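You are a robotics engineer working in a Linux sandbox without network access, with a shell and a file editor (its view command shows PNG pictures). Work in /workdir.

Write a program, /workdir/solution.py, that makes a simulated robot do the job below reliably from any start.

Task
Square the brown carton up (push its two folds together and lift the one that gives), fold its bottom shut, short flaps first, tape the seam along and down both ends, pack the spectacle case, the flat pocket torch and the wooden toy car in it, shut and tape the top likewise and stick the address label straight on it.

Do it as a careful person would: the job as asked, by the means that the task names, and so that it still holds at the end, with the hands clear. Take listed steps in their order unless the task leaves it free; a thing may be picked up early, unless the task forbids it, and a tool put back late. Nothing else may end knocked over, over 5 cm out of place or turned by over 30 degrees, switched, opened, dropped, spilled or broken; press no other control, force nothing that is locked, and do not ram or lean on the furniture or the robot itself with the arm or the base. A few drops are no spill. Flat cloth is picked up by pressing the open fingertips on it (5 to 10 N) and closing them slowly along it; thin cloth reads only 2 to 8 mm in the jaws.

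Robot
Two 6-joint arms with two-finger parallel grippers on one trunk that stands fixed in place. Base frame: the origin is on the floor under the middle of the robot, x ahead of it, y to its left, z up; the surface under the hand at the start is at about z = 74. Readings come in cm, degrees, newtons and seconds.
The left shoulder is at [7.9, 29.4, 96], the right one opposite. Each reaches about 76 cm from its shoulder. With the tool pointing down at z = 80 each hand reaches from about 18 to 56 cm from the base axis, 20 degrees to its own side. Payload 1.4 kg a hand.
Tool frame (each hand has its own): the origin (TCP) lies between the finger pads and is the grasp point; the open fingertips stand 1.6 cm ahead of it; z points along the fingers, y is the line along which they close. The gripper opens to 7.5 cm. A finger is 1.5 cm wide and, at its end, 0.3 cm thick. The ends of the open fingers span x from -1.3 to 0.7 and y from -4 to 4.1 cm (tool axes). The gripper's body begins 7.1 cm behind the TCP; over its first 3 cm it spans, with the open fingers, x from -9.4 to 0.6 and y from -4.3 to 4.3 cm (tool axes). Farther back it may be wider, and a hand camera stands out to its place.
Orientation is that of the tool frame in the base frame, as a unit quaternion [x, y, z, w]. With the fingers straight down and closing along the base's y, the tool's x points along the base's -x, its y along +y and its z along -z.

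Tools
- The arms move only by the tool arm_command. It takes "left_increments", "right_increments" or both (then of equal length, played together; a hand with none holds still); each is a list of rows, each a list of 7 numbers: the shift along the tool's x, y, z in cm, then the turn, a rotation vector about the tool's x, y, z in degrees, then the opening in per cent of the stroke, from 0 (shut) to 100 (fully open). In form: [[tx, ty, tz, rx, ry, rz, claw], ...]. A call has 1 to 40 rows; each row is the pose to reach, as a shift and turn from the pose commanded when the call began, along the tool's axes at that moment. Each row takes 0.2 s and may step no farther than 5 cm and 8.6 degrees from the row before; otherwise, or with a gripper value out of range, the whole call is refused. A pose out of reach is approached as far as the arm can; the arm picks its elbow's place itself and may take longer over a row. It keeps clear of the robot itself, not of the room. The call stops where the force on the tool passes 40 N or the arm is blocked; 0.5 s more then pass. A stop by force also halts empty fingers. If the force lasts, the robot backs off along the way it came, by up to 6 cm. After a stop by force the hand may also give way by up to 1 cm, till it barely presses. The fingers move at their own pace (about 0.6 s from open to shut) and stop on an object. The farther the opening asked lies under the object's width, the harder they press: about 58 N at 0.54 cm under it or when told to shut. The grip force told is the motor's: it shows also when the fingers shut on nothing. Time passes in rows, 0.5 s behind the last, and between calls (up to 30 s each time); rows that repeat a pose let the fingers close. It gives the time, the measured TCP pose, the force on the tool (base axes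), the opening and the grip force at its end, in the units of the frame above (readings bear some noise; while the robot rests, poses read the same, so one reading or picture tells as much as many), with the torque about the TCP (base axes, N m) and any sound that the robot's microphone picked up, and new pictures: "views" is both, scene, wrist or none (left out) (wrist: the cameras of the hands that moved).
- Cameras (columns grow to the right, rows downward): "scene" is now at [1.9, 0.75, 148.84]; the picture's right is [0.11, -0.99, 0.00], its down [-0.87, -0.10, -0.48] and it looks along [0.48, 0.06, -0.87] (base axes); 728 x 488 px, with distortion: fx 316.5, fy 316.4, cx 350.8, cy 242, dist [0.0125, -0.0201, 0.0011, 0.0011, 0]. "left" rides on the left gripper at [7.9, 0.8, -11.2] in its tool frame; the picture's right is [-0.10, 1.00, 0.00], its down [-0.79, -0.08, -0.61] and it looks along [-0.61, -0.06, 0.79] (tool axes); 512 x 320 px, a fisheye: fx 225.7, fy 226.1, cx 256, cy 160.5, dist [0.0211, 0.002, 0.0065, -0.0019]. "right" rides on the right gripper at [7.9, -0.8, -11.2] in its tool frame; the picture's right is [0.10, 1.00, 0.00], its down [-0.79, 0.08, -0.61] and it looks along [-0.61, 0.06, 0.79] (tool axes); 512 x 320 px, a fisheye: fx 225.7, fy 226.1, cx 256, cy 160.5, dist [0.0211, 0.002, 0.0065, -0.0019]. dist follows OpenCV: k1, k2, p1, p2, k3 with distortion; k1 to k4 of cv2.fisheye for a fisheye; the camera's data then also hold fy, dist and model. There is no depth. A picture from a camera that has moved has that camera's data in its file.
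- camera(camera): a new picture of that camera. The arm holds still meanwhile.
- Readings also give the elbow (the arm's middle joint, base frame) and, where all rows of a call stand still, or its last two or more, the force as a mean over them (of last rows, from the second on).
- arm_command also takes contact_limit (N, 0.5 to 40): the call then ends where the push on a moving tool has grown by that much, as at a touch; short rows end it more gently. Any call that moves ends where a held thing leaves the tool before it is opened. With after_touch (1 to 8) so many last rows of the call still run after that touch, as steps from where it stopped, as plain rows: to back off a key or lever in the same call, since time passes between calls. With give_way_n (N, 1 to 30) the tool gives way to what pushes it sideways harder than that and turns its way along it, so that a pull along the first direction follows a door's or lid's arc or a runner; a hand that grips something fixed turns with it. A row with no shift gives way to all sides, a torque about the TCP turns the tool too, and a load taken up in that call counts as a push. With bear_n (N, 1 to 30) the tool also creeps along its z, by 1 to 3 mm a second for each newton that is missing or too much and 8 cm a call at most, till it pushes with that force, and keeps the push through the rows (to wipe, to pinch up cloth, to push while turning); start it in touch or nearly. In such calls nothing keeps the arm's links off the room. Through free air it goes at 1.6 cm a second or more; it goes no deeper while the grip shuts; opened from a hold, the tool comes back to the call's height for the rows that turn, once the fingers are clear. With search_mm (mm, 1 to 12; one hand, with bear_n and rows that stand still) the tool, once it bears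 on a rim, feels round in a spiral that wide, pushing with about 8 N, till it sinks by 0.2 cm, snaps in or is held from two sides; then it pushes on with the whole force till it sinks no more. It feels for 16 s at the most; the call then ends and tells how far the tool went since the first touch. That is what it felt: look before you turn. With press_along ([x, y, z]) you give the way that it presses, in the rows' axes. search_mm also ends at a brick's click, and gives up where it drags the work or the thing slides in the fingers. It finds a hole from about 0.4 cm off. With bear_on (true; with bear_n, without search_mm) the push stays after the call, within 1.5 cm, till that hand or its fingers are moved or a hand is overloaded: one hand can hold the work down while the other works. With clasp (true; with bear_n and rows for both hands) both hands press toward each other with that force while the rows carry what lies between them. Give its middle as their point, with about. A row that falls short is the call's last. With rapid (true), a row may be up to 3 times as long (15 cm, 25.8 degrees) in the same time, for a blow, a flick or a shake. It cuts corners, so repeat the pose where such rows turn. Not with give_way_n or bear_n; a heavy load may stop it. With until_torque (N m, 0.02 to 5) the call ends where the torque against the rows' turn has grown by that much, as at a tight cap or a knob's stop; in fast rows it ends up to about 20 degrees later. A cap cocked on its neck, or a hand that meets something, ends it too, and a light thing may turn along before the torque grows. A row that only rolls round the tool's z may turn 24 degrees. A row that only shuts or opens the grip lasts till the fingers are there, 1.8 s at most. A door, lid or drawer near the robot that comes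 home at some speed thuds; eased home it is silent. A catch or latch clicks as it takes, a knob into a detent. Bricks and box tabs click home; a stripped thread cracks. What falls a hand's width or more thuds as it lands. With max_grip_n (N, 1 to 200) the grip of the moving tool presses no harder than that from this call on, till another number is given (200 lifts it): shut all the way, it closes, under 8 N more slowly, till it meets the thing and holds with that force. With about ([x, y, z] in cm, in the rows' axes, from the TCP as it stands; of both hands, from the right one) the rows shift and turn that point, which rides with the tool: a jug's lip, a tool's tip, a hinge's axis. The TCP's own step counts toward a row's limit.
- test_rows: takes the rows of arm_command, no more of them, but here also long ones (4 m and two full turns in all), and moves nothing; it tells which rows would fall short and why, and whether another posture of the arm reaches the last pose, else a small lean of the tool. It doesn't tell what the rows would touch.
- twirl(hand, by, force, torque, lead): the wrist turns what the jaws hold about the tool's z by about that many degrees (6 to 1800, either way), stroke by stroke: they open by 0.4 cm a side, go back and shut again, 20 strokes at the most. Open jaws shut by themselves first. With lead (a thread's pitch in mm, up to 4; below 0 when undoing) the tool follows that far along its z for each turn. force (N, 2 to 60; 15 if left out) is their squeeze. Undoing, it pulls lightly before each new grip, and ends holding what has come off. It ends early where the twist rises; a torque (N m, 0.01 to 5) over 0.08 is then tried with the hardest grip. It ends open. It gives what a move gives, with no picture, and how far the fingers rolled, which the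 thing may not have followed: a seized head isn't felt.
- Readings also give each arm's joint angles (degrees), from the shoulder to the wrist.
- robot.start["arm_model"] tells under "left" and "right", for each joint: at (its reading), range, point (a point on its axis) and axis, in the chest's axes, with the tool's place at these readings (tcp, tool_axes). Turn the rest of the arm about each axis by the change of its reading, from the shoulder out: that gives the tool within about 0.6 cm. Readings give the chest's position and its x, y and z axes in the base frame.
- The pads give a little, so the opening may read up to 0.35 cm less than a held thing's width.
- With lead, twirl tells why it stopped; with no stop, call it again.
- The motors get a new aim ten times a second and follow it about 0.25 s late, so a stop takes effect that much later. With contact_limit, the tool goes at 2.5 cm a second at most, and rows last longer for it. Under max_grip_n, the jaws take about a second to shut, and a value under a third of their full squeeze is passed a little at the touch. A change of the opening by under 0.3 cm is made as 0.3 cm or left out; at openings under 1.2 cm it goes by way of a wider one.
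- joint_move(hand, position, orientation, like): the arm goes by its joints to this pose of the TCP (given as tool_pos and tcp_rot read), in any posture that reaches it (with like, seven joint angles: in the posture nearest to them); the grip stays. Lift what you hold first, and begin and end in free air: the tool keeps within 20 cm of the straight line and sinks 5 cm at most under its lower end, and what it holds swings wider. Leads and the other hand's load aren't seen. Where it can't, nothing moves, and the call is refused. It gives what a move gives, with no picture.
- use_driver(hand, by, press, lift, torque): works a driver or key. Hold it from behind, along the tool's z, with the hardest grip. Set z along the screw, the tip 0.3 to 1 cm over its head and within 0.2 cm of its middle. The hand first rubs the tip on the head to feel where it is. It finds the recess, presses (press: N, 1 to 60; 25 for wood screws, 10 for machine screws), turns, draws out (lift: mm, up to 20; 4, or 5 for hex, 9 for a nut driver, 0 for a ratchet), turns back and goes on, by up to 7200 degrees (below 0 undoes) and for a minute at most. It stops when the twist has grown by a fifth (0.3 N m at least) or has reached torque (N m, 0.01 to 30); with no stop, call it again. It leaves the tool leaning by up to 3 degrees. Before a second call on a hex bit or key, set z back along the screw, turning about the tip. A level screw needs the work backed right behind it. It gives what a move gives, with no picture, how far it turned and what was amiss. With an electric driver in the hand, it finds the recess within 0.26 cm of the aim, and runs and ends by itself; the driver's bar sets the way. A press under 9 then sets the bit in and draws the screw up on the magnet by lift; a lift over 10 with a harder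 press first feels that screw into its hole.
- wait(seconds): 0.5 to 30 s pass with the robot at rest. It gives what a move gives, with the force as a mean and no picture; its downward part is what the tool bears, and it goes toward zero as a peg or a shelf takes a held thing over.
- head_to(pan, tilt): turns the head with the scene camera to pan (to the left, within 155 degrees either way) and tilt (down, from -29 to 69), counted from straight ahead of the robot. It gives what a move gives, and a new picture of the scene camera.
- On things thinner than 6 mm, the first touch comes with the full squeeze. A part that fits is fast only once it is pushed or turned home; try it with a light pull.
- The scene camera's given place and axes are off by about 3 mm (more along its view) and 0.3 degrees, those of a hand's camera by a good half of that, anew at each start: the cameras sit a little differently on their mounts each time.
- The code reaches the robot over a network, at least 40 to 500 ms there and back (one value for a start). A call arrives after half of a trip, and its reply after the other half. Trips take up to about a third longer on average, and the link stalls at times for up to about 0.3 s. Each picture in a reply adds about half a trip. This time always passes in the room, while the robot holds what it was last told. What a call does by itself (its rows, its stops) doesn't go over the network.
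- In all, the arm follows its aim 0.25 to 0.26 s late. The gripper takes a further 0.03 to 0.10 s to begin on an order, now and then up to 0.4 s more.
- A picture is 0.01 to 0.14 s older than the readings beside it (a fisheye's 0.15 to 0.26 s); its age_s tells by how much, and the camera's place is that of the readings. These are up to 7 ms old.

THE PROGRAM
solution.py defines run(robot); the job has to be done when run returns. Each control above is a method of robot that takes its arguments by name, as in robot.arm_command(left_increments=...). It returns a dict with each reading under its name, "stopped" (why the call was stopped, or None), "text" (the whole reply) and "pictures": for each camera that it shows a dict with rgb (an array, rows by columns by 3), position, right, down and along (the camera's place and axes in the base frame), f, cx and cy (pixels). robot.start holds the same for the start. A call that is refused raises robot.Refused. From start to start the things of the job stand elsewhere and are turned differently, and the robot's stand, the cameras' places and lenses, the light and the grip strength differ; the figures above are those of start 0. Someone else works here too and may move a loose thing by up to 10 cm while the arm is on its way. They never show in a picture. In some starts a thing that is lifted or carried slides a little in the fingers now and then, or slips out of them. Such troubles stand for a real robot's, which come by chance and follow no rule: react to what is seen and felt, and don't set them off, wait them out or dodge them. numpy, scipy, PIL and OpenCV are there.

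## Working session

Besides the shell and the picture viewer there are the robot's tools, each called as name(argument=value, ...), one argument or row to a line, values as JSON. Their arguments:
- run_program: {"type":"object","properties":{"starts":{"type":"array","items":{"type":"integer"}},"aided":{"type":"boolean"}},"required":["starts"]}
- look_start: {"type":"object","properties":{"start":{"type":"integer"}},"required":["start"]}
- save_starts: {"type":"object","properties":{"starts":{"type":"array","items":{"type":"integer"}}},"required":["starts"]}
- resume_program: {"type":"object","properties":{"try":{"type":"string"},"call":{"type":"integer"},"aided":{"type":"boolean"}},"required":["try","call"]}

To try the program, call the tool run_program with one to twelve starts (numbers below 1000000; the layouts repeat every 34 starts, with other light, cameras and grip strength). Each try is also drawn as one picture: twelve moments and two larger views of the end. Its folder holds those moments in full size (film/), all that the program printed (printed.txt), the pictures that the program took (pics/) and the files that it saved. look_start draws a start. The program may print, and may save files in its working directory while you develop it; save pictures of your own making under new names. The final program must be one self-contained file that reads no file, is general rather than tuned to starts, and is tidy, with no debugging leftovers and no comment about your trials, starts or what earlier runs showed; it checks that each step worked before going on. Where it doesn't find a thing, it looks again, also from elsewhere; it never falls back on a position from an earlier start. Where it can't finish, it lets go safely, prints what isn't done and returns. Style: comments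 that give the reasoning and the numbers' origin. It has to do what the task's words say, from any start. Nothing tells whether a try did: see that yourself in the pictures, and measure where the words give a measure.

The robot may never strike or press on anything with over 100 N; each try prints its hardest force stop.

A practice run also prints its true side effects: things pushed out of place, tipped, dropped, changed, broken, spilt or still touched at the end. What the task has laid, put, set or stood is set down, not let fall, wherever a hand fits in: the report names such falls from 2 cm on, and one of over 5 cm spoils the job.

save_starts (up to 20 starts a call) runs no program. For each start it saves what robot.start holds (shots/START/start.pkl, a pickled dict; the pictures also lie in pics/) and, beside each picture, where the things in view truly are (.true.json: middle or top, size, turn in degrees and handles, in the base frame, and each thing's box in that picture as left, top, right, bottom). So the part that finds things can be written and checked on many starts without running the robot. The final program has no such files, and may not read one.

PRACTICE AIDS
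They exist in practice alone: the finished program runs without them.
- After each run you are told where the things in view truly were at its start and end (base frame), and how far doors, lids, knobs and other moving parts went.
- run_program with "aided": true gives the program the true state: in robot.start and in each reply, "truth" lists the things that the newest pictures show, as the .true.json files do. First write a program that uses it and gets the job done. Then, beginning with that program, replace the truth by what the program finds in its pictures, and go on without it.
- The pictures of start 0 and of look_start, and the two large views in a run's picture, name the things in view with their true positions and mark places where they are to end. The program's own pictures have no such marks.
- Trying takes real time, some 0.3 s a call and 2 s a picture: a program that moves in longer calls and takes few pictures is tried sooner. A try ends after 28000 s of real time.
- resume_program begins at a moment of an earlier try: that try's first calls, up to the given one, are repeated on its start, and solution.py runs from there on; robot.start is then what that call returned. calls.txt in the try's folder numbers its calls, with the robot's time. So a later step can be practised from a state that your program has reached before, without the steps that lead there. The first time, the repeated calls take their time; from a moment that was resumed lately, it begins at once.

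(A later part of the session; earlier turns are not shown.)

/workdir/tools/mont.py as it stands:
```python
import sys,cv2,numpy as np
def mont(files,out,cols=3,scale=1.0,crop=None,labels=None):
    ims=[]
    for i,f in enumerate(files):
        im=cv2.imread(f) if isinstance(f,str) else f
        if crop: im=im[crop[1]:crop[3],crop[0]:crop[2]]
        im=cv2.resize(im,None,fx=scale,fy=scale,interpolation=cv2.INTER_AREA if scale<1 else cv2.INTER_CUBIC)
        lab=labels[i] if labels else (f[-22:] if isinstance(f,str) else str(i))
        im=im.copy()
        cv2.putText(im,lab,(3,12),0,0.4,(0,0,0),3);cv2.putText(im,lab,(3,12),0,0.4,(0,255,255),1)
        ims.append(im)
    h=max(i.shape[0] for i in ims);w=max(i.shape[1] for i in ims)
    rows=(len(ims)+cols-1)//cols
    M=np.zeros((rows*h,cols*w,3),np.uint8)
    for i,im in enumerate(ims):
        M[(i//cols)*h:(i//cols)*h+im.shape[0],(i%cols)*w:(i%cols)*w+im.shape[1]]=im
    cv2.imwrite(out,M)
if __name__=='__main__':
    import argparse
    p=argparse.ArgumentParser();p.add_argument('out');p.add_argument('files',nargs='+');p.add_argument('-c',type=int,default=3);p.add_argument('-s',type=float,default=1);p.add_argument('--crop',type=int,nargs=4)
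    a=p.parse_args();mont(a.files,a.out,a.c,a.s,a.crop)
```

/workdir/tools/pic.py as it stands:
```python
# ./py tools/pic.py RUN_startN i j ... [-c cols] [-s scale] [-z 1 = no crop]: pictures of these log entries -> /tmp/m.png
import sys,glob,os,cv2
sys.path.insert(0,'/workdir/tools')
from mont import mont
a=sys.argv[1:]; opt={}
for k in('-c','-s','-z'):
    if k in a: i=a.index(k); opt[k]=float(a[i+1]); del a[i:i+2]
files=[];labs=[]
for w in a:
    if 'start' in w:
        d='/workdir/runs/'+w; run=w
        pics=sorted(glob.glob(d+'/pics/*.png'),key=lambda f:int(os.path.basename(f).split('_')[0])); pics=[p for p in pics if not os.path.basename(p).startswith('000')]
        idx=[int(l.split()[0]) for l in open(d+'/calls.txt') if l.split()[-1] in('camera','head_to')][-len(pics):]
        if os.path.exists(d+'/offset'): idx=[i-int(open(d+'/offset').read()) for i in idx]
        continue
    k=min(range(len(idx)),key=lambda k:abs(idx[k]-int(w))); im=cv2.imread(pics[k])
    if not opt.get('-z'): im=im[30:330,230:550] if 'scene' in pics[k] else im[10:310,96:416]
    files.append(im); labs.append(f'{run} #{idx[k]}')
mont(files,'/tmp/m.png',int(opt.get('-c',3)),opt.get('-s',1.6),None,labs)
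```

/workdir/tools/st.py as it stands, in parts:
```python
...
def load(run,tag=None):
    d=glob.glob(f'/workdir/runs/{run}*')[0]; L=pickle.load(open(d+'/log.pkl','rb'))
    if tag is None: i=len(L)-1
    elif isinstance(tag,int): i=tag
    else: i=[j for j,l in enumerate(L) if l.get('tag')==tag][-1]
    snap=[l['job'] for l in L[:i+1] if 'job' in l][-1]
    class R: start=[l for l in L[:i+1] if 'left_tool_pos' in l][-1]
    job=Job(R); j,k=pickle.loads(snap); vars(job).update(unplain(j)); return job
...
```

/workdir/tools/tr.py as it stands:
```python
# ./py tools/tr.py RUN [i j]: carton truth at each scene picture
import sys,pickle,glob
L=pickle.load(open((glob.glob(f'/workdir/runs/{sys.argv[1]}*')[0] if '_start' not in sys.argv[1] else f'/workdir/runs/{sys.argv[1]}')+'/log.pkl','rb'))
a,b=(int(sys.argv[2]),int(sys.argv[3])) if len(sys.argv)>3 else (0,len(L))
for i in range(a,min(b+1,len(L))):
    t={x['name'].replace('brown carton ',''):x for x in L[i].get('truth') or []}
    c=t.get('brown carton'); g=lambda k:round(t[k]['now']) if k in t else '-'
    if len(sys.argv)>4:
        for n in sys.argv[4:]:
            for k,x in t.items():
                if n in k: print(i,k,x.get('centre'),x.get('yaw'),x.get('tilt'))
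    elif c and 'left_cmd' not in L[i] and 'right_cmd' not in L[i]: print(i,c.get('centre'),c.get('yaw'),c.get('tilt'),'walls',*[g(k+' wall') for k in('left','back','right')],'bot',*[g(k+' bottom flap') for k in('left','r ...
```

```bash
cd /workdir; cat tools/tape.py | head -30; ./py tools/tape.py 079_start2 440 467 | cut -c1-200; ./py tools/pic.py 079_start2 320 402 468 538 -c 4 -s 2
```

```text
# ./py tools/tape.py RUN i j : roller (read, true) in the seam frame; true is relative to the true carton
import sys
exec(open('/workdir/tools/st.py').read())
from scipy.optimize import least_squares
run=sys.argv[1]; a,b=int(sys.argv[2]),int(sys.argv[3]); L=pickle.load(open(f'/workdir/runs/{run}/log.pkl','rb')); job=load(run,a); seam=Seam(job.carton)
B=np.column_stack([seam.way,cross(Z,seam.way),Z]); MID=vec(-14.15,5,0); HANDLE=vec(-8.85,-1.8,0)
for l in L:
    g={x['name']:x for x in l.get('truth') or []}.get('blue tape gun')
    if g and abs(g.get('tilt',0))<2 and g['centre'][2]<78 and 'handles' in g: HANDLE=rot(Z,-g['yaw'])@(vec(*g['handles'][0])-vec(*g['centre'])); break
def true_gun(g,G):
    def f(r):
        R=Rot.from_rotvec(r).as_matrix()@G[:3,:3]
        return [*((R@HANDLE-(vec(*g['handles'][0])-vec(*g['centre'])))/0.05),(acos(R[2,2])-g.get('tilt',0))/0.4,wrap(bearing(R[:,0])-g['yaw'])/0.4*min(1,3*np.hypot(*R[:2,0])),*(r/0.2)]
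    R=Rot.from_rotvec(least_squares(f,np.zeros(3)).x).as_matrix()@G[:3,:3]
    return pose(vec(*g['centre'])-R@MID,R)
for i in range(a,b+1):
    l=L[i]
    if 'right_tool_pos' not in l: continue
    job.now=l; G=job.at('right')@inv(TAPING_GRIP); t={x['name']:x for x in l.get('truth') or []}; g=t.get('blue tape gun'); c=t.get('brown carton')
    s=f"{i} {'LR'['right_cmd' in l]} roller {(G[:3,3]-seam.top)@B} lean {90-acos(G[:3,0]@seam.way):.0f} F {(job.force('right')@B).round()}"
    if g and c and 'handles' in g:
        T=true_gun(g,G); box=min([(vec(*c["centre"])-job.carton.side(k)[0]-.17*job.carton.side(k)[2])@B for k in(1,3)],key=np.linalg.norm); dy=wrap(c['yaw']-bearing(job.carton.seam),180); p=(T[:3,3]-seam.top)@B-box*[1,1,0]; p[1]-=p[0]*sin(dy)
        s+=f" TRUE {p} lean {90-acos(T[:3,0]@seam.way):.0f} yaw {90-acos(T[:3,2]@seam.way):.0f} tip {90-acos(T[2,2]):.0f} box {box[:2]} {dy:.0f}"
    print(s,f"L {job.tip('left')[2]-seam.top[2]:.1f} {job.force('left')[2]:.0f}",l['text'].partition('heard:')[2].split('\n')[0])
440 R roller [-2.6 -1.6  8.8] lean 7 F [-3. -0.  5.] TRUE [-6.6 -0.4  8.7] lean 9 yaw -12 tip -4 box [ 4.7 -0.4] 8 L 9.2 19 
442 R roller [ 0.9 -1.1  9.2] lean -4 F [-2. -1.  5.] TRUE [-3.  -1.2  8.9] lean -2 yaw -6 tip -5 box [ 4.7 -0.4] 8 L 9.2 19  rip, rip
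443 R roller [5.9 0.1 9.5] lean -11 F [-1.  0.  3.] TRUE [ 1.7 -0.3  8.8] lean -9 yaw -8 tip -4 box [ 4.7 -0.4] 8 L 9.2 18  rip, rip
444 L roller [5.9 0.2 9.5] lean -11 F [-1.  1.  4.] TRUE [ 1.7 -0.3  8.8] lean -9 yaw -8 tip -4 box [ 4.7 -0.4] 8 L 14.3 -0 
445 L roller [6.  0.2 9.5] lean -11 F [-1. -1.  2.] TRUE [ 1.7 -0.3  8.8] lean -9 yaw -8 tip -4 box [ 4.7 -0.4] 8 L 10.8 -1 
446 L roller [6.1 0.2 9.5] lean -11 F [-1.  0.  3.] TRUE [ 2.  -0.5  8.8] lean -9 yaw -10 tip -4 box [4.7 0. ] 8 L 8.6 19 
447 L roller [6.1 0.2 9.5] lean -11 F [-1. -0.  2.] TRUE [ 2.  -0.5  8.8] lean -9 yaw -10 tip -4 box [4.7 0. ] 8 L 8.7 15 
448 L roller [6.1 0.2 9.5] lean -11 F [-1. -0.  2.] TRUE [ 2.  -0.5  8.8] lean -9 yaw -10 tip -4 box [4.7 0. ] 8 L 8.7 14 
450 R roller [9.4 0.7 9.8] lean -24 F [-2. -1.  3.] TRUE [ 4.8 -0.3  8.9] lean -23 yaw -10 tip -3 box [ 4.7 -0. ] 8 L 8.7 15  rip, rip
451 R roller [11.3  1.3  9.8] lean -37 F [-1. -1.  1.] TRUE [ 6.4 -0.   8.8] lean -37 yaw -12 tip -1 box [ 4.7 -0.1] 8 L 8.7 16 
452 R roller [12.8  1.4  9.6] lean -51 F [-0.  1.  3.] TRUE [ 7.4 -0.3  9. ] lean -52 yaw -12 tip -0 box [ 4.7 -0.1] 8 L 8.7 16  rip
453 R roller [14.8  1.3  9.6] lean -51 F [-2. -0. -1.] TRUE [ 9.4 -0.7  8.9] lean -52 yaw -12 tip 0 box [ 4.7 -0.1] 8 L 8.7 15  rip
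454 R roller [15.6  1.5  9.5] lean -51 F [-2.  0. -0.] TRUE [10.3 -0.6  8.9] lean -52 yaw -12 tip 0 box [ 4.7 -0.1] 8 L 8.7 15  rip
455 R roller [16.4  1.5  9.6] lean -52 F [-1.  1.  1.] TRUE [10.9 -0.7  8.9] lean -53 yaw -12 tip 0 box [ 4.7 -0.1] 8 L 8.7 16 
456 R roller [17.2  1.6  9.5] lean -52 F [-1.  0.  1.] TRUE [11.7 -0.8  8.9] lean -53 yaw -12 tip 0 box [ 4.7 -0.1] 8 L 8.7 15 
457 R roller [19.9  1.8  7.7] lean -47 F [-2. -0. -5.] TRUE [14.7 -0.9  6.8] lean -47 yaw -12 tip -1 box [ 4.7 -0.1] 8 L 8.7 16 
458 R roller [20.8  2.4  7.1] lean -50 F [-0. -0. -3.] TRUE [15.4 -0.6  6.4] lean -51 yaw -13 tip -1 box [ 4.7 -0.1] 8 L 8.7 15 
459 R roller [18.3  2.1  6.9] lean -50 F [ 5. -1. -3.] TRUE [13.5 -0.9  6.1] lean -50 yaw -13 tip -2 box [ 4.6 -0.2] 9 L 8.7 15 
460 R roller [18.3  2.8  7.5] lean -52 F [ 1.  1. -4.] TRUE [13.3 -0.3  6.7] lean -51 yaw -13 tip -1 box [ 4.6 -0.2] 9 L 8.7 15 
461 R roller [18.4  2.4  4.1] lean -51 F [ 3.  0. -2.] TRUE [13.4 -0.5  3.3] lean -52 yaw -12 tip -1 box [ 4.6 -0.2] 9 L 8.7 15 
462 R roller [19.   2.1  7.5] lean -51 F [-2.  1. -5.] TRUE [13.8 -0.8  6.6] lean -51 yaw -13 tip -1 box [ 4.6 -0.2] 9 L 8.7 15 
463 R roller [18.2  3.2  7.7] lean -52 F [ 3. -1. -5.] TRUE [13.3  0.   6.9] lean -52 yaw -13 tip -1 box [ 4.6 -0.2] 9 L 8.7 15 
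464 R roller [18.3  3.2  4. ] lean -52 F [ 4. -0. -4.] TRUE [13.3  0.1  3.2] lean -51 yaw -13 tip -1 box [ 4.6 -0.2] 9 L 8.7 16  rip
465 R roller [18.1  3.1  4.1] lean -44 F [ 3. -0. -5.] TRUE [13.2  0.4  3.2] lean -44 yaw -13 tip -1 box [ 4.6 -0.2] 9 L 8.7 15 
466 R roller [18.3  3.1  4.2] lean -38 F [ 3. -1. -5.] TRUE [13.5  0.4  3.2] lean -38 yaw -12 tip -2 box [ 4.6 -0.2] 9 L 8.7 16  snap
467 R roller [24.4  3.9 13.8] lean -18 F [-1. -1. -7.] TRUE [19.9  0.8 12.6] lean -18 yaw -11 tip -2 box [ 4.6 -0.2] 9 L 8.7 16 
```

View /tmp/m.png

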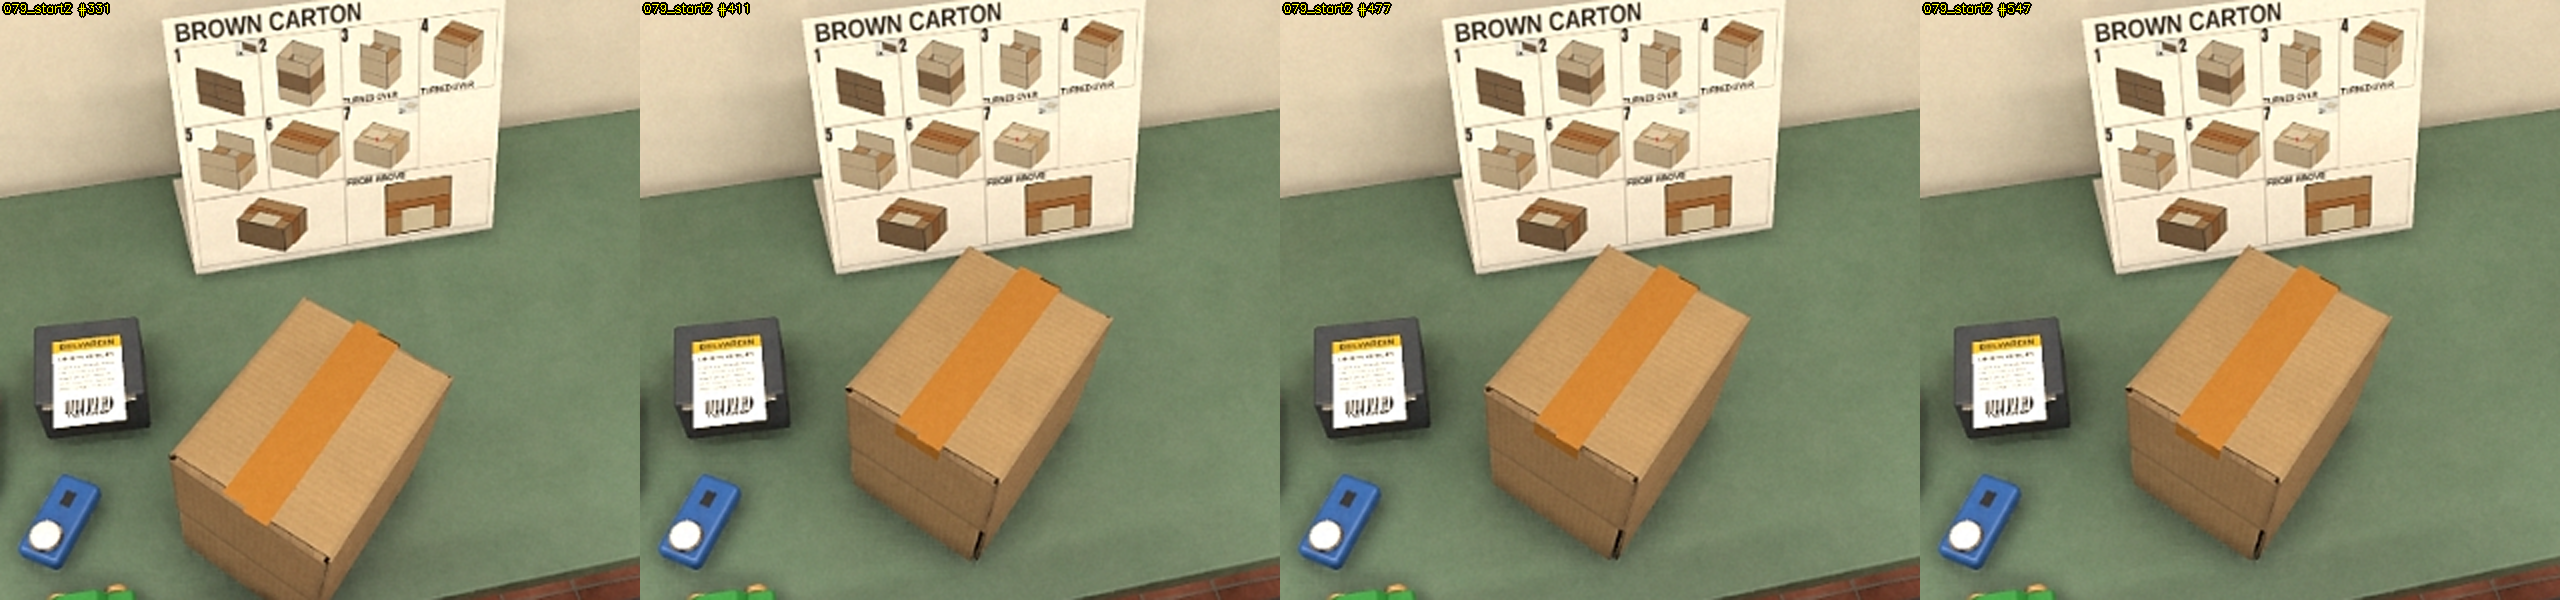

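```bash
cd /workdir; sed -i "s|glob.glob(f'/workdir/runs/{run}\*')\[0\]|sorted(glob.glob(f'/workdir/runs/{run}*'))[0]|g" tools/st.py; ./py tools/tape.py 079_start2 378 401 | cut -c1-200;  ./py tools/tape.py 079_start2 452 467 | cut -c1-200; ./py tools/tape.py 079_start20 318 339 | cut -c1-200
```

```text
378 L roller [0.7 0.2 2.1] lean -11 F [-1. -1.  3.] TRUE [ 1.2 -0.8  1.2] lean -10 yaw -0 tip -3 box [-0.2  0.6] 0 L 1.1 14 
379 L roller [0.7 0.2 2.1] lean -11 F [-2.  1.  3.] TRUE [ 1.2 -0.8  1.2] lean -10 yaw -0 tip -3 box [-0.2  0.6] 0 L 1.0 17 
381 R roller [ 3.4 -0.   2.3] lean -24 F [-2.  0.  4.] TRUE [ 3.3 -0.8  1.2] lean -24 yaw -2 tip -2 box [-0.2  0.6] 0 L 1.0 16  rip
382 R roller [5.7 0.5 2.3] lean -38 F [0. 0. 2.] TRUE [ 5.2 -0.6  1.1] lean -38 yaw -2 tip -1 box [-0.2  0.6] 0 L 1.0 15  rip
383 R roller [7.1 0.3 2.1] lean -51 F [-0. -0.  1.] TRUE [ 6.2 -0.9  1.2] lean -53 yaw -2 tip -0 box [-0.2  0.6] 0 L 1.0 16  rip
384 R roller [8.8 0.1 2. ] lean -52 F [-2.  1.  0.] TRUE [ 7.8 -1.2  1.2] lean -54 yaw -2 tip -0 box [-0.2  0.6] 0 L 1.0 17  rip
385 R roller [ 9.7 -0.1  2. ] lean -52 F [-1.  2. -1.] TRUE [ 8.9 -1.4  1.2] lean -53 yaw -2 tip -0 box [-0.2  0.6] 0 L 1.0 16 
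386 R roller [10.7 -0.1  2. ] lean -52 F [-2.  1. -0.] TRUE [ 9.8 -1.3  1.2] lean -53 yaw -2 tip -0 box [-0.2  0.6] 0 L 1.0 17  rip
387 R roller [11.5 -0.1  2. ] lean -52 F [-2.  1.  1.] TRUE [10.4 -1.5  1.3] lean -54 yaw -3 tip -0 box [-0.2  0.6] 0 L 1.0 16 
388 R roller [13.9 -0.2  0.2] lean -48 F [-0.  1. -5.] TRUE [13.2 -1.5 -0.8] lean -49 yaw -3 tip -0 box [-0.2  0.6] 0 L 1.0 17 
389 R roller [15.   0.3 -0.6] lean -51 F [ 0.  0. -2.] TRUE [14.2 -1.1 -1.6] lean -52 yaw -4 tip 0 box [-0.2  0.6] 0 L 1.1 17 
390 R roller [12.7  0.  -0.6] lean -50 F [ 5. -1. -2.] TRUE [12.4 -1.5 -1.7] lean -50 yaw -4 tip -1 box [-0.2  0.6] 0 L 1.0 15  rip
391 R roller [12.7  0.9 -0. ] lean -52 F [ 1.  1. -6.] TRUE [12.3 -0.6 -1.1] lean -53 yaw -3 tip -0 box [-0.2  0.6] 0 L 1.0 16 
392 R roller [12.8  0.5 -3.4] lean -52 F [ 5.  0. -3.] TRUE [12.3 -1.  -4.5] lean -53 yaw -3 tip -0 box [-0.2  0.6] 0 L 1.0 15 
393 R roller [13.2  0.1 -0.1] lean -51 F [ 0. -1. -5.] TRUE [12.7 -1.5 -1.3] lean -52 yaw -3 tip -1 box [-0.2  0.6] 0 L 1.0 15 
394 R roller [12.7  1.4  0.1] lean -53 F [ 2. -1. -5.] TRUE [12.3 -0.1 -0.8] lean -54 yaw -3 tip -0 box [-0.2  0.6] 0 L 1.0 16 
395 R roller [12.8  1.3 -3.5] lean -52 F [ 3.  1. -2.] TRUE [12.3 -0.2 -4.4] lean -53 yaw -3 tip -0 box [-0.2  0.6] 0 L 1.0 16 
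396 R roller [13.1  0.9 -0. ] lean -51 F [-0. -1. -4.] TRUE [12.6 -0.5 -1. ] lean -53 yaw -3 tip -1 box [-0.2  0.6] 0 L 1.0 16 
397 R roller [12.6  0.4  0.1] lean -52 F [ 3.  2. -4.] TRUE [12.2 -1.2 -1. ] lean -53 yaw -2 tip -1 box [-0.2  0.6] 0 L 1.0 17 
398 R roller [12.8 -0.5 -3.6] lean -52 F [ 4.  1. -2.] TRUE [12.3 -2.1 -4.6] lean -53 yaw -2 tip -1 box [-0.2  0.6] 0 L 1.0 16 
399 R roller [12.6 -0.7 -3.4] lean -45 F [ 4. -1. -5.] TRUE [12.2 -2.  -4.5] lean -45 yaw -3 tip -1 box [-0.2  0.6] 0 L 1.0 16 
400 R roller [12.7 -0.8 -3.4] lean -38 F [ 4.  2. -4.] TRUE [12.4 -1.9 -4.6] lean -39 yaw -3 tip -1 box [-0.2  0.5] 0 L 1.0 15  snap
401 R roller [19.  -0.5  6.2] lean -19 F [ 0.  1. -6.] TRUE [19.1 -1.3  4.7] lean -19 yaw -2 tip -1 box [-0.2  0.5] 0 L 1.0 16 
452 R roller [7.5 0.5 1.9] lean -52 F [0. 1. 3.] TRUE [ 6.2 -0.2  1.3] lean -53 yaw -3 tip -0 box [0.4 0.2] -1 L 1.1 16  rip
453 R roller [9.5 0.2 1.9] lean -52 F [-2.  0. -1.] TRUE [ 8.2 -0.6  1.3] lean -54 yaw -4 tip 0 box [0.4 0.2] -1 L 1.1 15  rip
454 R roller [10.3  0.3  1.9] lean -52 F [-2.  1. -0.] TRUE [ 9.  -0.5  1.3] lean -54 yaw -3 tip 0 box [0.4 0.2] -1 L 1.1 15  rip
455 R roller [11.1  0.1  1.9] lean -52 F [-1.  1.  1.] TRUE [ 9.7 -0.7  1.2] lean -54 yaw -3 tip 0 box [0.4 0.2] -1 L 1.1 16 
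456 R roller [11.8  0.1  1.9] lean -52 F [-1.  1.  1.] TRUE [10.4 -0.7  1.2] lean -54 yaw -3 tip 0 box [0.4 0.2] -1 L 1.1 15 
457 R roller [14.5 -0.1  0.1] lean -47 F [-2.  0. -5.] TRUE [13.5 -0.9 -0.9] lean -48 yaw -3 tip -1 box [0.4 0.2] -1 L 1.1 16 
458 R roller [15.5  0.4 -0.5] lean -51 F [-0. -0. -3.] TRUE [14.2 -0.5 -1.3] lean -52 yaw -4 tip -1 box [0.4 0.2] -1 L 1.1 15 
459 R roller [13.   0.5 -0.7] lean -51 F [ 4. -2. -3.] TRUE [12.3 -0.8 -1.5] lean -51 yaw -4 tip -2 box [0.4 0.1] 0 L 1.1 15 
460 R roller [13.1  1.1 -0.2] lean -52 F [ 1.  1. -4.] TRUE [12.2 -0.2 -1. ] lean -53 yaw -4 tip -1 box [0.4 0.1] 0 L 1.1 15 
461 R roller [13.1  0.8 -3.6] lean -52 F [ 3. -0. -2.] TRUE [12.2 -0.4 -4.4] lean -53 yaw -3 tip -1 box [0.4 0.1] 0 L 1.1 15 
462 R roller [13.7  0.3 -0.2] lean -51 F [-2.  1. -5.] TRUE [12.6 -0.8 -1.1] lean -52 yaw -4 tip -1 box [0.4 0.1] 0 L 1.1 15 
463 R roller [13.1  1.5  0.1] lean -53 F [ 3. -1. -5.] TRUE [12.3  0.1 -0.7] lean -54 yaw -4 tip -1 box [0.4 0.1] 0 L 1.0 15 
464 R roller [13.2  1.6 -3.6] lean -52 F [ 4. -1. -4.] TRUE [12.3  0.2 -4.5] lean -53 yaw -4 tip -1 box [0.4 0.1] 0 L 1.0 16  rip
465 R roller [13.   1.4 -3.6] lean -45 F [ 3. -1. -5.] TRUE [12.2  0.4 -4.5] lean -46 yaw -4 tip -1 box [0.4 0.1] 0 L 1.0 15 
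466 R roller [13.1  1.4 -3.4] lean -39 F [ 2. -1. -5.] TRUE [12.5  0.5 -4.5] lean -39 yaw -3 tip -2 box [0.4 0.1] 0 L 1.0 16  snap
467 R roller [19.3  1.3  6.2] lean -19 F [-1. -0. -7.] TRUE [19.   0.8  5. ] lean -19 yaw -2 tip -2 box [0.4 0.1] 0 L 1.0 16 
318 R roller [ 8.2 -0.2  1.7] lean -50 F [ 0.  0. -0.] TRUE [ 5.8 -1.   1.7] lean -56 yaw -3 tip 3 box [-0.   0.5] -0 L 0.7 15 
319 R roller [ 9.5 -0.2  1.5] lean -53 F [-1.  1.  0.] TRUE [ 7.1 -1.2  1.5] lean -58 yaw -3 tip 3 box [-0.   0.5] -0 L 0.7 15  rip
320 R roller [10.3 -0.4  1.5] lean -52 F [-2.  0. -1.] TRUE [ 7.9 -1.3  1.6] lean -58 yaw -3 tip 3 box [-0.1  0.4] -0 L 0.7 15  rip
321 R roller [11.3 -0.5  1.5] lean -52 F [-2.  0. -1.] TRUE [ 8.9 -1.5  1.6] lean -58 yaw -4 tip 3 box [-0.1  0.4] -0 L 0.7 15 
322 R roller [12.4 -0.7  1.5] lean -52 F [-2. -0. -0.] TRUE [ 9.9 -1.7  1.6] lean -57 yaw -4 tip 2 box [-0.1  0.4] -0 L 0.7 14 
323 R roller [13.1 -0.3  1.5] lean -52 F [-1.  1. -0.] TRUE [10.7 -1.4  1.6] lean -57 yaw -4 tip 2 box [-0.1  0.4] -0 L 0.7 14  rip
324 R roller [15.5 -0.6 -0.1] lean -48 F [-2.  1. -6.] TRUE [13.  -1.7 -0.2] lean -53 yaw -4 tip 1 box [-0.1  0.4] -0 L 0.7 15 
325 R roller [16.2  0.4 -0.8] lean -51 F [-1. -0. -3.] TRUE [13.7 -0.8 -0.8] lean -57 yaw -4 tip 2 box [-0.1  0.4] -0 L 0.7 14 
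326 R roller [14.1 -0.2 -1. ] lean -50 F [ 6. -1. -3.] TRUE [12.8 -1.2 -1. ] lean -55 yaw -4 tip 1 box [-1.  -0.2] 2 L 0.7 13  rip
327 R roller [13.2  0.8  0.3] lean -54 F [ 4.  0. -4.] TRUE [12.3 -0.4  0.5] lean -59 yaw -3 tip 2 box [-1.3 -0.3] 3 L 0.7 15  rip
328 R roller [12.2 -0.4 -0.4] lean -59 F [11.  2. 12.] TRUE [13.1 -1.1  0.4] lean -65 yaw -4 tip 2 box [-3.  -1.4] 7 L 0.7 13 
329 R roller [13.9  0.4 -0.3] lean -52 F [ 1. -0. -4.] TRUE [14.5 -0.4 -0.2] lean -58 yaw -3 tip 2 box [-3.  -1.4] 7 L 0.8 15 
330 R roller [11.5  2.3  1.1] lean -57 F [ 2. -0. -5.] TRUE [12.2  1.8  1.6] lean -64 yaw -0 tip 4 box [-3.  -1.4] 7 L 0.8 14 
331 R roller [8.6 2.7 0.7] lean -65 F [1. 0. 5.] TRUE [9.4 2.5 1.7] lean -72 yaw 2 tip 5 box [-3.  -1.4] 7 L 0.7 14 
332 R roller [13.8 -1.1 -0.1] lean -52 F [ 1. -0. -5.] TRUE [14.3 -1.3 -0.1] lean -58 yaw -1 tip 3 box [-3.  -1.4] 7 L 0.7 15 
333 R roller [11.7  0.3  1.1] lean -57 F [ 1. -1. -3.] TRUE [12.5  0.   1.5] lean -63 yaw 0 tip 4 box [-3.  -1.4] 7 L 0.8 14 
334 R roller [8.9 0.5 0.7] lean -65 F [ 1. -1.  3.] TRUE [9.8 0.6 1.7] lean -72 yaw 2 tip 6 box [-3.  -1.4] 7 L 0.7 13  rip
335 R roller [ 7.8 -0.5  0.9] lean -58 F [ 1. -0.  5.] TRUE [8.5 0.1 1.6] lean -64 yaw 3 tip 5 box [-3.  -1.4] 7 L 0.7 12 
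336 R roller [ 7.  -1.3  1.1] lean -53 F [ 0. -1.  6.] TRUE [ 7.6 -0.4  1.6] lean -60 yaw 2 tip 4 box [-3.  -1.4] 7 L 0.7 14  rip
337 R roller [ 6.8 -1.9  1.3] lean -47 F [ 3. -2.  8.] TRUE [ 7.2 -0.6  1.6] lean -53 yaw 3 tip 2 box [-3.  -1.4] 7 L 0.7 13 
338 R roller [ 6.8 -2.5  1.5] lean -40 F [ 1.  0. 10.] TRUE [ 7.  -0.7  1.6] lean -47 yaw 2 tip 1 box [-3.  -1.4] 7 L 0.7 13 
339 R roller [20.  -0.7  6.5] lean -13 F [-1.  1. -6.] TRUE [21.  -0.2  4.8] lean -17 yaw -1 tip 3 box [-3.  -1.4] 7 L 0.7 14  rip, snap
```

```bash
cd /workdir; for s in 0 3 6 8 13 14 11; do echo == $s; grep -E "^   end|centre|wall " runs/079_start$s/printed.txt | tr '\n' ';' | cut -c1-420; echo; done; n=$(grep -m1 "   end" runs/079_start3/printed.txt | awk '{print $2}'); ./py tools/tape.py 079_start3 $((n-7)) $((n+3)) | cut -c1-200; n=$(grep -m1 "   end" runs/079_start6/printed.txt | awk '{print $2}'); ./py tools/tape.py 079_start6 $((n-7)) $((n+3)) | cut -c1-200;  ./py tools/tape.py 079_start7 364 374 | cut -c1-200
```

```text
== 0
   centre 2.0 0.86 0.2 0.14;   wall 228 4.5 0 False;   wall 231 6 0 True;   centre -1.0 0.80 0.1 0.12;   centre 0.9 1.04 0.9 0.12;   end 266 0 ['rip'];

== 3
   centre -0.3 1.03 0.0 0.16;   wall 224 4.5 0 True;   centre 0.3 0.89 0.0 0.14;   centre -0.2 0.93 0.3 0.19;   end 249 0 ['rip'];   centre -1.4 0.84 0.1 0.13;   wall 519 4.5 0 True;   centre -0.1 0.82 0.1 0.13;   centre -0.1 0.91 0.2 0.13;   end 545 0 ['rip'];

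== 6
   centre -0.9 0.79 0.1 0.07;   wall 217 4.5 0 True;   centre 0.2 0.79 0.0 0.03;   centre -0.5 0.67 0.7 0.14;   end 243 0 ['rip', 'rip'];   centre -0.7 0.78 0.2 0.08;   wall 496 4.5 0 True;   centre 0.3 0.72 0.2 0.07;   centre 0.0 0.80 0.4 0.14;   end 522 0 ['rip'];

== 8

== 13
   centre 1.2 0.86 0.0 0.11;   wall 219 4.5 0 True;   centre -0.3 0.86 0.0 0.10;   centre 0.1 0.91 0.6 0.16;   end 248 0 ['rip'];

== 14
   centre -1.0 0.75 -0.6 0.03;   wall 237 4.5 0 True;   centre 0.0 0.69 -0.5 0.03;   centre -0.4 0.66 0.3 0.03;   end 263 0 ['rip'];   centre -1.2 0.74 -0.3 0.06;   wall 610 4.5 0 True;   centre 0.3 0.64 0.2 0.07;   centre -0.4 0.77 -0.2 0.09;   end 636 0 ['rip'];

== 11

242 R roller [4.6 0.5 1.2] lean -38 F [-2. -1.  2.] TRUE [ 6.9 -0.4  1.3] lean -35 yaw 1 tip -5 box [-0.5  0.3] 0 L -0.1 14  rip
243 R roller [6.  0.9 1.7] lean -53 F [ 0. -1.  5.] TRUE [8.2 0.4 1.2] lean -49 yaw 0 tip -4 box [-0.5  0.3] 0 L -0.1 14  rip
244 R roller [8.2 0.9 1.8] lean -53 F [-2.  1. -0.] TRUE [10.2  0.4  1.3] lean -50 yaw -0 tip -3 box [-0.5  0.3] 0 L -0.1 15  rip
245 R roller [10.6  0.5  0.2] lean -48 F [-1. -0. -3.] TRUE [13.1 -0.1 -0.4] lean -45 yaw 0 tip -4 box [-0.5  0.3] 0 L -0.1 14 
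246 R roller [11.3  1.1 -0.8] lean -51 F [-0. -0. -4.] TRUE [13.7  0.4 -1.4] lean -48 yaw 0 tip -4 box [-0.5  0.3] 0 L -0.1 14 
247 R roller [ 9.2  0.6 -1. ] lean -50 F [ 5.  1. -3.] TRUE [12.7 -0.2 -1.7] lean -46 yaw -1 tip -5 box [-1.1  0.1] 1 L -0.1 13  rip
248 R roller [ 9.2  1.4 -0.5] lean -52 F [ 1.  1. -5.] TRUE [12.6  0.8 -1.3] lean -47 yaw -0 tip -4 box [-1.1  0.1] 1 L -0.1 13 
249 R roller [ 9.3  1.2 -3.9] lean -52 F [ 5.  0. -3.] TRUE [12.6  0.5 -4.6] lean -48 yaw -1 tip -4 box [-1.1  0.1] 1 L -0.1 13  rip
250 R roller [ 9.2  1.2 -3.9] lean -44 F [ 4.  1. -6.] TRUE [12.7  0.4 -4.4] lean -40 yaw -0 tip -4 box [-1.1  0.1] 1 L -0.1 14  snap
251 R roller [15.2  1.2  6.3] lean -22 F [-1.  1. -6.] TRUE [18.7  0.2  6.6] lean -19 yaw 0 tip -4 box [-1.1  0.1] 1 L -0.1 13 
252 L roller [15.2  1.2  6.3] lean -22 F [-1. -0. -6.] TRUE [18.7  0.4  6.6] lean -18 yaw 0 tip -4 box [-1.1 -0.2] 1 L 5.0 -0 
236 R roller [ 5.   1.5 -0.1] lean -24 F [-1.  0.  3.] TRUE [ 6.  -0.7  1.2] lean -23 yaw -0 tip -6 box [0.3 0.9] 0 L 0.0 16  rip, rip, rip
237 R roller [6.7 1.4 0.3] lean -38 F [-2.  0.  3.] TRUE [ 8.2 -0.3  1.3] lean -36 yaw 0 tip -7 box [0.3 0.7] 0 L 0.0 15  rip
238 R roller [8.  1.9 1. ] lean -53 F [-1.  1.  3.] TRUE [9.6 0.5 1.2] lean -50 yaw -1 tip -6 box [0.3 0.7] 0 L 0.0 16  rip
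239 R roller [12.   1.8 -0.8] lean -48 F [-1.  1. -5.] TRUE [13.9  0.4 -0.6] lean -45 yaw -0 tip -6 box [0.3 0.7] 0 L 0.0 16 
240 R roller [12.7  2.1 -1.4] lean -51 F [ 0. -0. -4.] TRUE [14.6  0.9 -1.5] lean -48 yaw -1 tip -5 box [0.3 0.7] 0 L 0.0 16 
241 R roller [10.2  2.  -1.6] lean -51 F [ 5. -1. -2.] TRUE [12.9  0.4 -1.7] lean -46 yaw -1 tip -7 box [-0.1  0.6] 1 L 0.1 16  rip
242 R roller [10.1  2.5 -1. ] lean -52 F [ 2.  1. -6.] TRUE [12.9  1.  -1.2] lean -47 yaw -1 tip -6 box [-0.1  0.6] 1 L 0.1 15 
243 R roller [10.1  2.3 -4.7] lean -52 F [ 5. -0. -3.] TRUE [12.9  0.8 -5. ] lean -47 yaw -1 tip -6 box [-0.1  0.6] 1 L 0.1 15  rip, rip
244 R roller [10.2  2.1 -4.7] lean -44 F [ 3.  0. -6.] TRUE [12.9  0.4 -4.5] lean -40 yaw -1 tip -6 box [-0.1  0.6] 1 L 0.1 15  snap
245 R roller [16.2  2.4  6.4] lean -22 F [-0.  1. -6.] TRUE [18.9  0.1  7.4] lean -19 yaw 1 tip -7 box [-0.1  0.6] 1 L 0.1 15 
246 L roller [16.2  2.4  6.4] lean -22 F [-1.  1. -6.] TRUE [18.6  0.4  7.4] lean -20 yaw -0 tip -7 box [-0.   0.2] 1 L 4.6 -0 
364 R roller [ 9.8 -0.8  1.9] lean -52 F [-1.  1. -0.] TRUE [ 8.8 -0.7  1.3] lean -54 yaw -1 tip 1 box [0.  0.3] -1 L 0.6 15 
365 R roller [10.8 -0.8  1.9] lean -52 F [-2.  2.  2.] TRUE [ 9.7 -0.8  1.2] lean -54 yaw -1 tip 1 box [0.1 0.3] -1 L 0.7 14  rip
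366 R roller [11.9 -0.8  1.7] lean -52 F [-0.  0.  1.] TRUE [10.8 -0.8  1.1] lean -53 yaw -2 tip 1 box [0.2 0.3] -1 L 0.7 15 
367 R roller [14.  -0.8  0.2] lean -48 F [-1.  1. -5.] TRUE [12.9 -0.8 -0.6] lean -50 yaw -2 tip 1 box [0.2 0.3] -1 L 0.7 15 
368 R roller [14.7 -0.5 -0.5] lean -51 F [-0. -0. -2.] TRUE [13.6 -0.7 -1.3] lean -53 yaw -3 tip 1 box [0.2 0.3] -1 L 0.7 15 
369 R roller [12.3 -0.7 -0.5] lean -50 F [ 5. -0. -2.] TRUE [12.5 -0.8 -1.4] lean -51 yaw -3 tip -0 box [-0.5  0.1] 0 L 0.6 14  rip
370 R roller [12.4  0.  -0.1] lean -52 F [ 4. -1. -6.] TRUE [12.3 -0.2 -0.9] lean -53 yaw -2 tip 0 box [-0.5  0.1] 0 L 0.6 14 
371 R roller [12.4 -0.2 -3.6] lean -52 F [ 4.  0. -3.] TRUE [12.4 -0.4 -4.4] lean -52 yaw -2 tip 0 box [-0.5  0.1] 0 L 0.6 14  rip
372 R roller [12.3 -0.5 -3.6] lean -44 F [ 4. -0. -7.] TRUE [12.3 -0.5 -4.5] lean -45 yaw -2 tip -0 box [-0.5  0.1] 0 L 0.6 14 
373 R roller [12.4 -0.6 -3.4] lean -38 F [ 5. -0. -4.] TRUE [12.5 -0.4 -4.5] lean -39 yaw -1 tip -1 box [-0.5  0.1] 0 L 0.6 14  snap
374 R roller [18.4 -0.   6.4] lean -19 F [ 1.  1. -6.] TRUE [18.7  0.5  5.1] lean -19 yaw -2 tip -0 box [-0.4  0.1] 0 L 0.6 15 
```

```bash
cd /workdir; for r in 077 078 079; do for d in runs/${r}_start*; do n=$(grep -m1 "== turn_over" $d/printed.txt | sed 's/.*#\([0-9]*\).*/\1/'); [ -n "$n" ] && echo $(basename $d) leant $(grep -c leant $d/printed.txt) $(grep -o "up to [0-9]* N" $d/printed.txt | sort -k3 -n | tail -1) packed $(grep -c "== pack_good" $d/printed.txt) $(./py tools/tr.py $(basename $d) $((n-2)) $n | tail -1 | cut -c1-120); done; done; grep -v '^ *$' runs/079_start0/printed.txt | cut -c1-260 | tail -22;  grep -v '^ *$' runs/079_start11/printed.txt | cut -c1-260 | tail -8
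```

```text
077_start0 leant 5 up to 6 N packed 0 525 [52.8, -18.8, 79.2] -57.0 89 walls - 90 - bot - - - - top - - - 1 turn_over
077_start1 leant 11 up to 20 N packed 3 300 [52.3, -19.6, 79.2] -57.0 90 walls - 90 - bot - - - - top - - - 1 turn_over
077_start10 leant 7 up to 19 N packed 3 351 [52.8, -18.7, 79.2] -57.0 90 walls - - - bot - - - - top - - - 1 turn_over
077_start17 leant 7 up to 12 N packed 3 295 [53.2, -19.0, 79.2] -56.0 90 walls - 90 - bot - - - - top - - - 1 turn_over
077_start20 leant 14 up to 23 N packed 3 266 [52.2, -19.0, 79.2] -57.0 90 walls - 90 - bot - - - - top - - - 1 turn_over
078_start1 leant 8 up to 15 N packed 3 329 [52.4, -19.1, 79.2] -57.0 90 walls - - - bot - - - - top - - - 1 turn_over
078_start17 leant 0 packed 3 298 [53.0, -18.6, 79.2] -62.0 90 walls - - - bot - - - - top - - - 1 turn_over
078_start4 leant 0 packed 3 431 [53.2, -18.3, 79.2] -57.0 90 walls - - - bot - - - - top - - - 1 turn_over
079_start0 leant 0 packed 0 312 [53.0, -18.5, 79.2] -57.0 89 walls - 90 - bot - - - - top - - - 1 turn_over
079_start13 leant 1 up to 4 N packed 3 284 [52.8, -18.4, 79.2] -59.0 90 walls - - - bot - - - - top - - - 0 turn_over
079_start14 leant 0 packed 3 313 [52.4, -18.5, 79.9] -58.0 92 walls - - - bot - - - - top - - - 1 turn_over
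079_start20 leant 15 up to 18 N packed 3 373 [52.7, -18.3, 79.2] -57.0 86 walls - 90 - bot - - - - top - - - 1 turn_over
079_start3 leant 0 packed 3 284 [52.7, -18.6, 79.2] -59.0 90 walls - - - bot - - - - top - - - 1 turn_over
079_start6 leant 0 packed 3 278 [52.5, -18.1, 79.2] -58.0 90 walls - - - bot - - - - top - - - 1 turn_over
079_start7 leant 10 up to 21 N packed 3 407 [53.1, -18.4, 79.2] -56.0 90 walls - - - bot - - - - top - - - 0 turn_over
   seen [ 43.8 -20.2  87. ] -48 90 moved [-0. -0.] err [ 0.   0.1 -0. ] 1 true shear [90.1] tilt 90
   clasp 1.3 lacking 3.7 nearer 0.0 give 0.14
   clasp 1.3 lacking 0.3 nearer 0.5 give 0.14
   seen [ 46.3 -23.2  87. ] -56 90 moved [ 0.3 -0.2] err [ 0.  0. -0.] 1 true shear [90.1] tilt 90
== slide_to #289 t583 cpu30
   seen [ 46.1 -23.2  87. ] -56 90 moved [-0.1  0. ] err [-0.1  0.1 -0. ] 1 true shear [90.1] tilt 90
   clasp 3.1 lacking 3.6 nearer 0.0 give 0.17
   clasp 3.1 lacking 2.3 nearer 0.6 give 0.17
   which [np.float64(0.0), np.float64(0.9914529914529915), np.float64(0.0)]
== lay_over #300 t611 cpu32
   seen [ 47.3 -22.5  82.3] -50 90 moved [-0. -0.] err [0. 0. 0.] 1 true shear [90.1] tilt 180
== stand_up #306 t632 cpu33
   seen [ 47.1 -23.5  79.4] -57 90 moved [ 1.1 -0.5] err [0.1 0.2 0.1] 0 true shear [90.1] tilt 89
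   seen [ 46.3 -22.8  79.4] -56 90 moved [0.3 0.2] err [0.1 0.2 0.2] 1 true shear [] tilt 89
== slide_to #312 t643 cpu34
== turn_over #312 t643 cpu34
== moved spectacle case #327 t666 cpu35
== moved spectacle case #348 t707 cpu36
  !! margin 355 right -4.1 [ 39.  85. -76.  86.  -0. 101.] take
#355 t719 r [46.2  8.3 78.6] e [2.4 1.6 2.3] 9 F [-3. -9. 16.] w 7.44 stopped in row 1 (right hand): the force on the tool passed its limit at 40 N (the reading right hand out of reach, approached as far as the arm can: row 1 (row 1: joint 4 at its end (1 is a
#356 t721 r [46.5  9.4 79.4] e [ 37.1  63.3 -24.5] 31 F [-8. -7. -1.] w 7.47 stopped in row 3 (right hand): the force on the tool passed its limit at 46 N (the reading stopped in row 3 (right hand): the force on the tool passed its limit at 46 N (the readings 
FAILED Stopped('a move was stopped: stopped in row 3 (right hand): the force on the tool passed its limit at 46 N (the readings are from after the stop); the commanded pose is now the measured one') ['pack:2501', 'search:1088', 'park:1045', 'travel:663']
   seen [ 44.3 -18.7  87. ] -46 90 moved [0.3 0.8] err [ 0.1  0.4 -0. ] 0 true shear [88.7] tilt 90
== slide_to #214 t459 cpu17
  !! margin 217 right -1.1 [ -6.  80. -70.  86. -19. -75.] take
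  !! margin 218 right -1.2 [ -6.  80. -71.  83. -19. -75.] take
#218 t472 r [ 57.7 -45.4  80.5] e [ 3.1 -0.4 -0.6] 9 F [-2. -0. -4.] w 7.49  right hand out of reach, approached as far as the arm can: row 1 (row 1: joint 4 at its end (1 is at the shoulder); short by 0.8 cm and 3.0 
  !! margin 219 right -1.1 [ -6.  80. -70.  86. -19. -75.] take
#219 t473 r [ 56.2 -45.3  81.3] e [ 1.6 -0.3  0.2] 5 F [ 1. -0. -2.] w 7.49  right hand out of reach, approached as far as the arm can: row 1 (row 1: joint 4 at its end (1 is at the shoulder); short by 1.7 cm and 6.0 
FAILED Failed('the right arm does not get through') ['tape_seam:2311', 'tape_once:2290', 'take_gun:1327', 'take:1197', 'travel:668']
```

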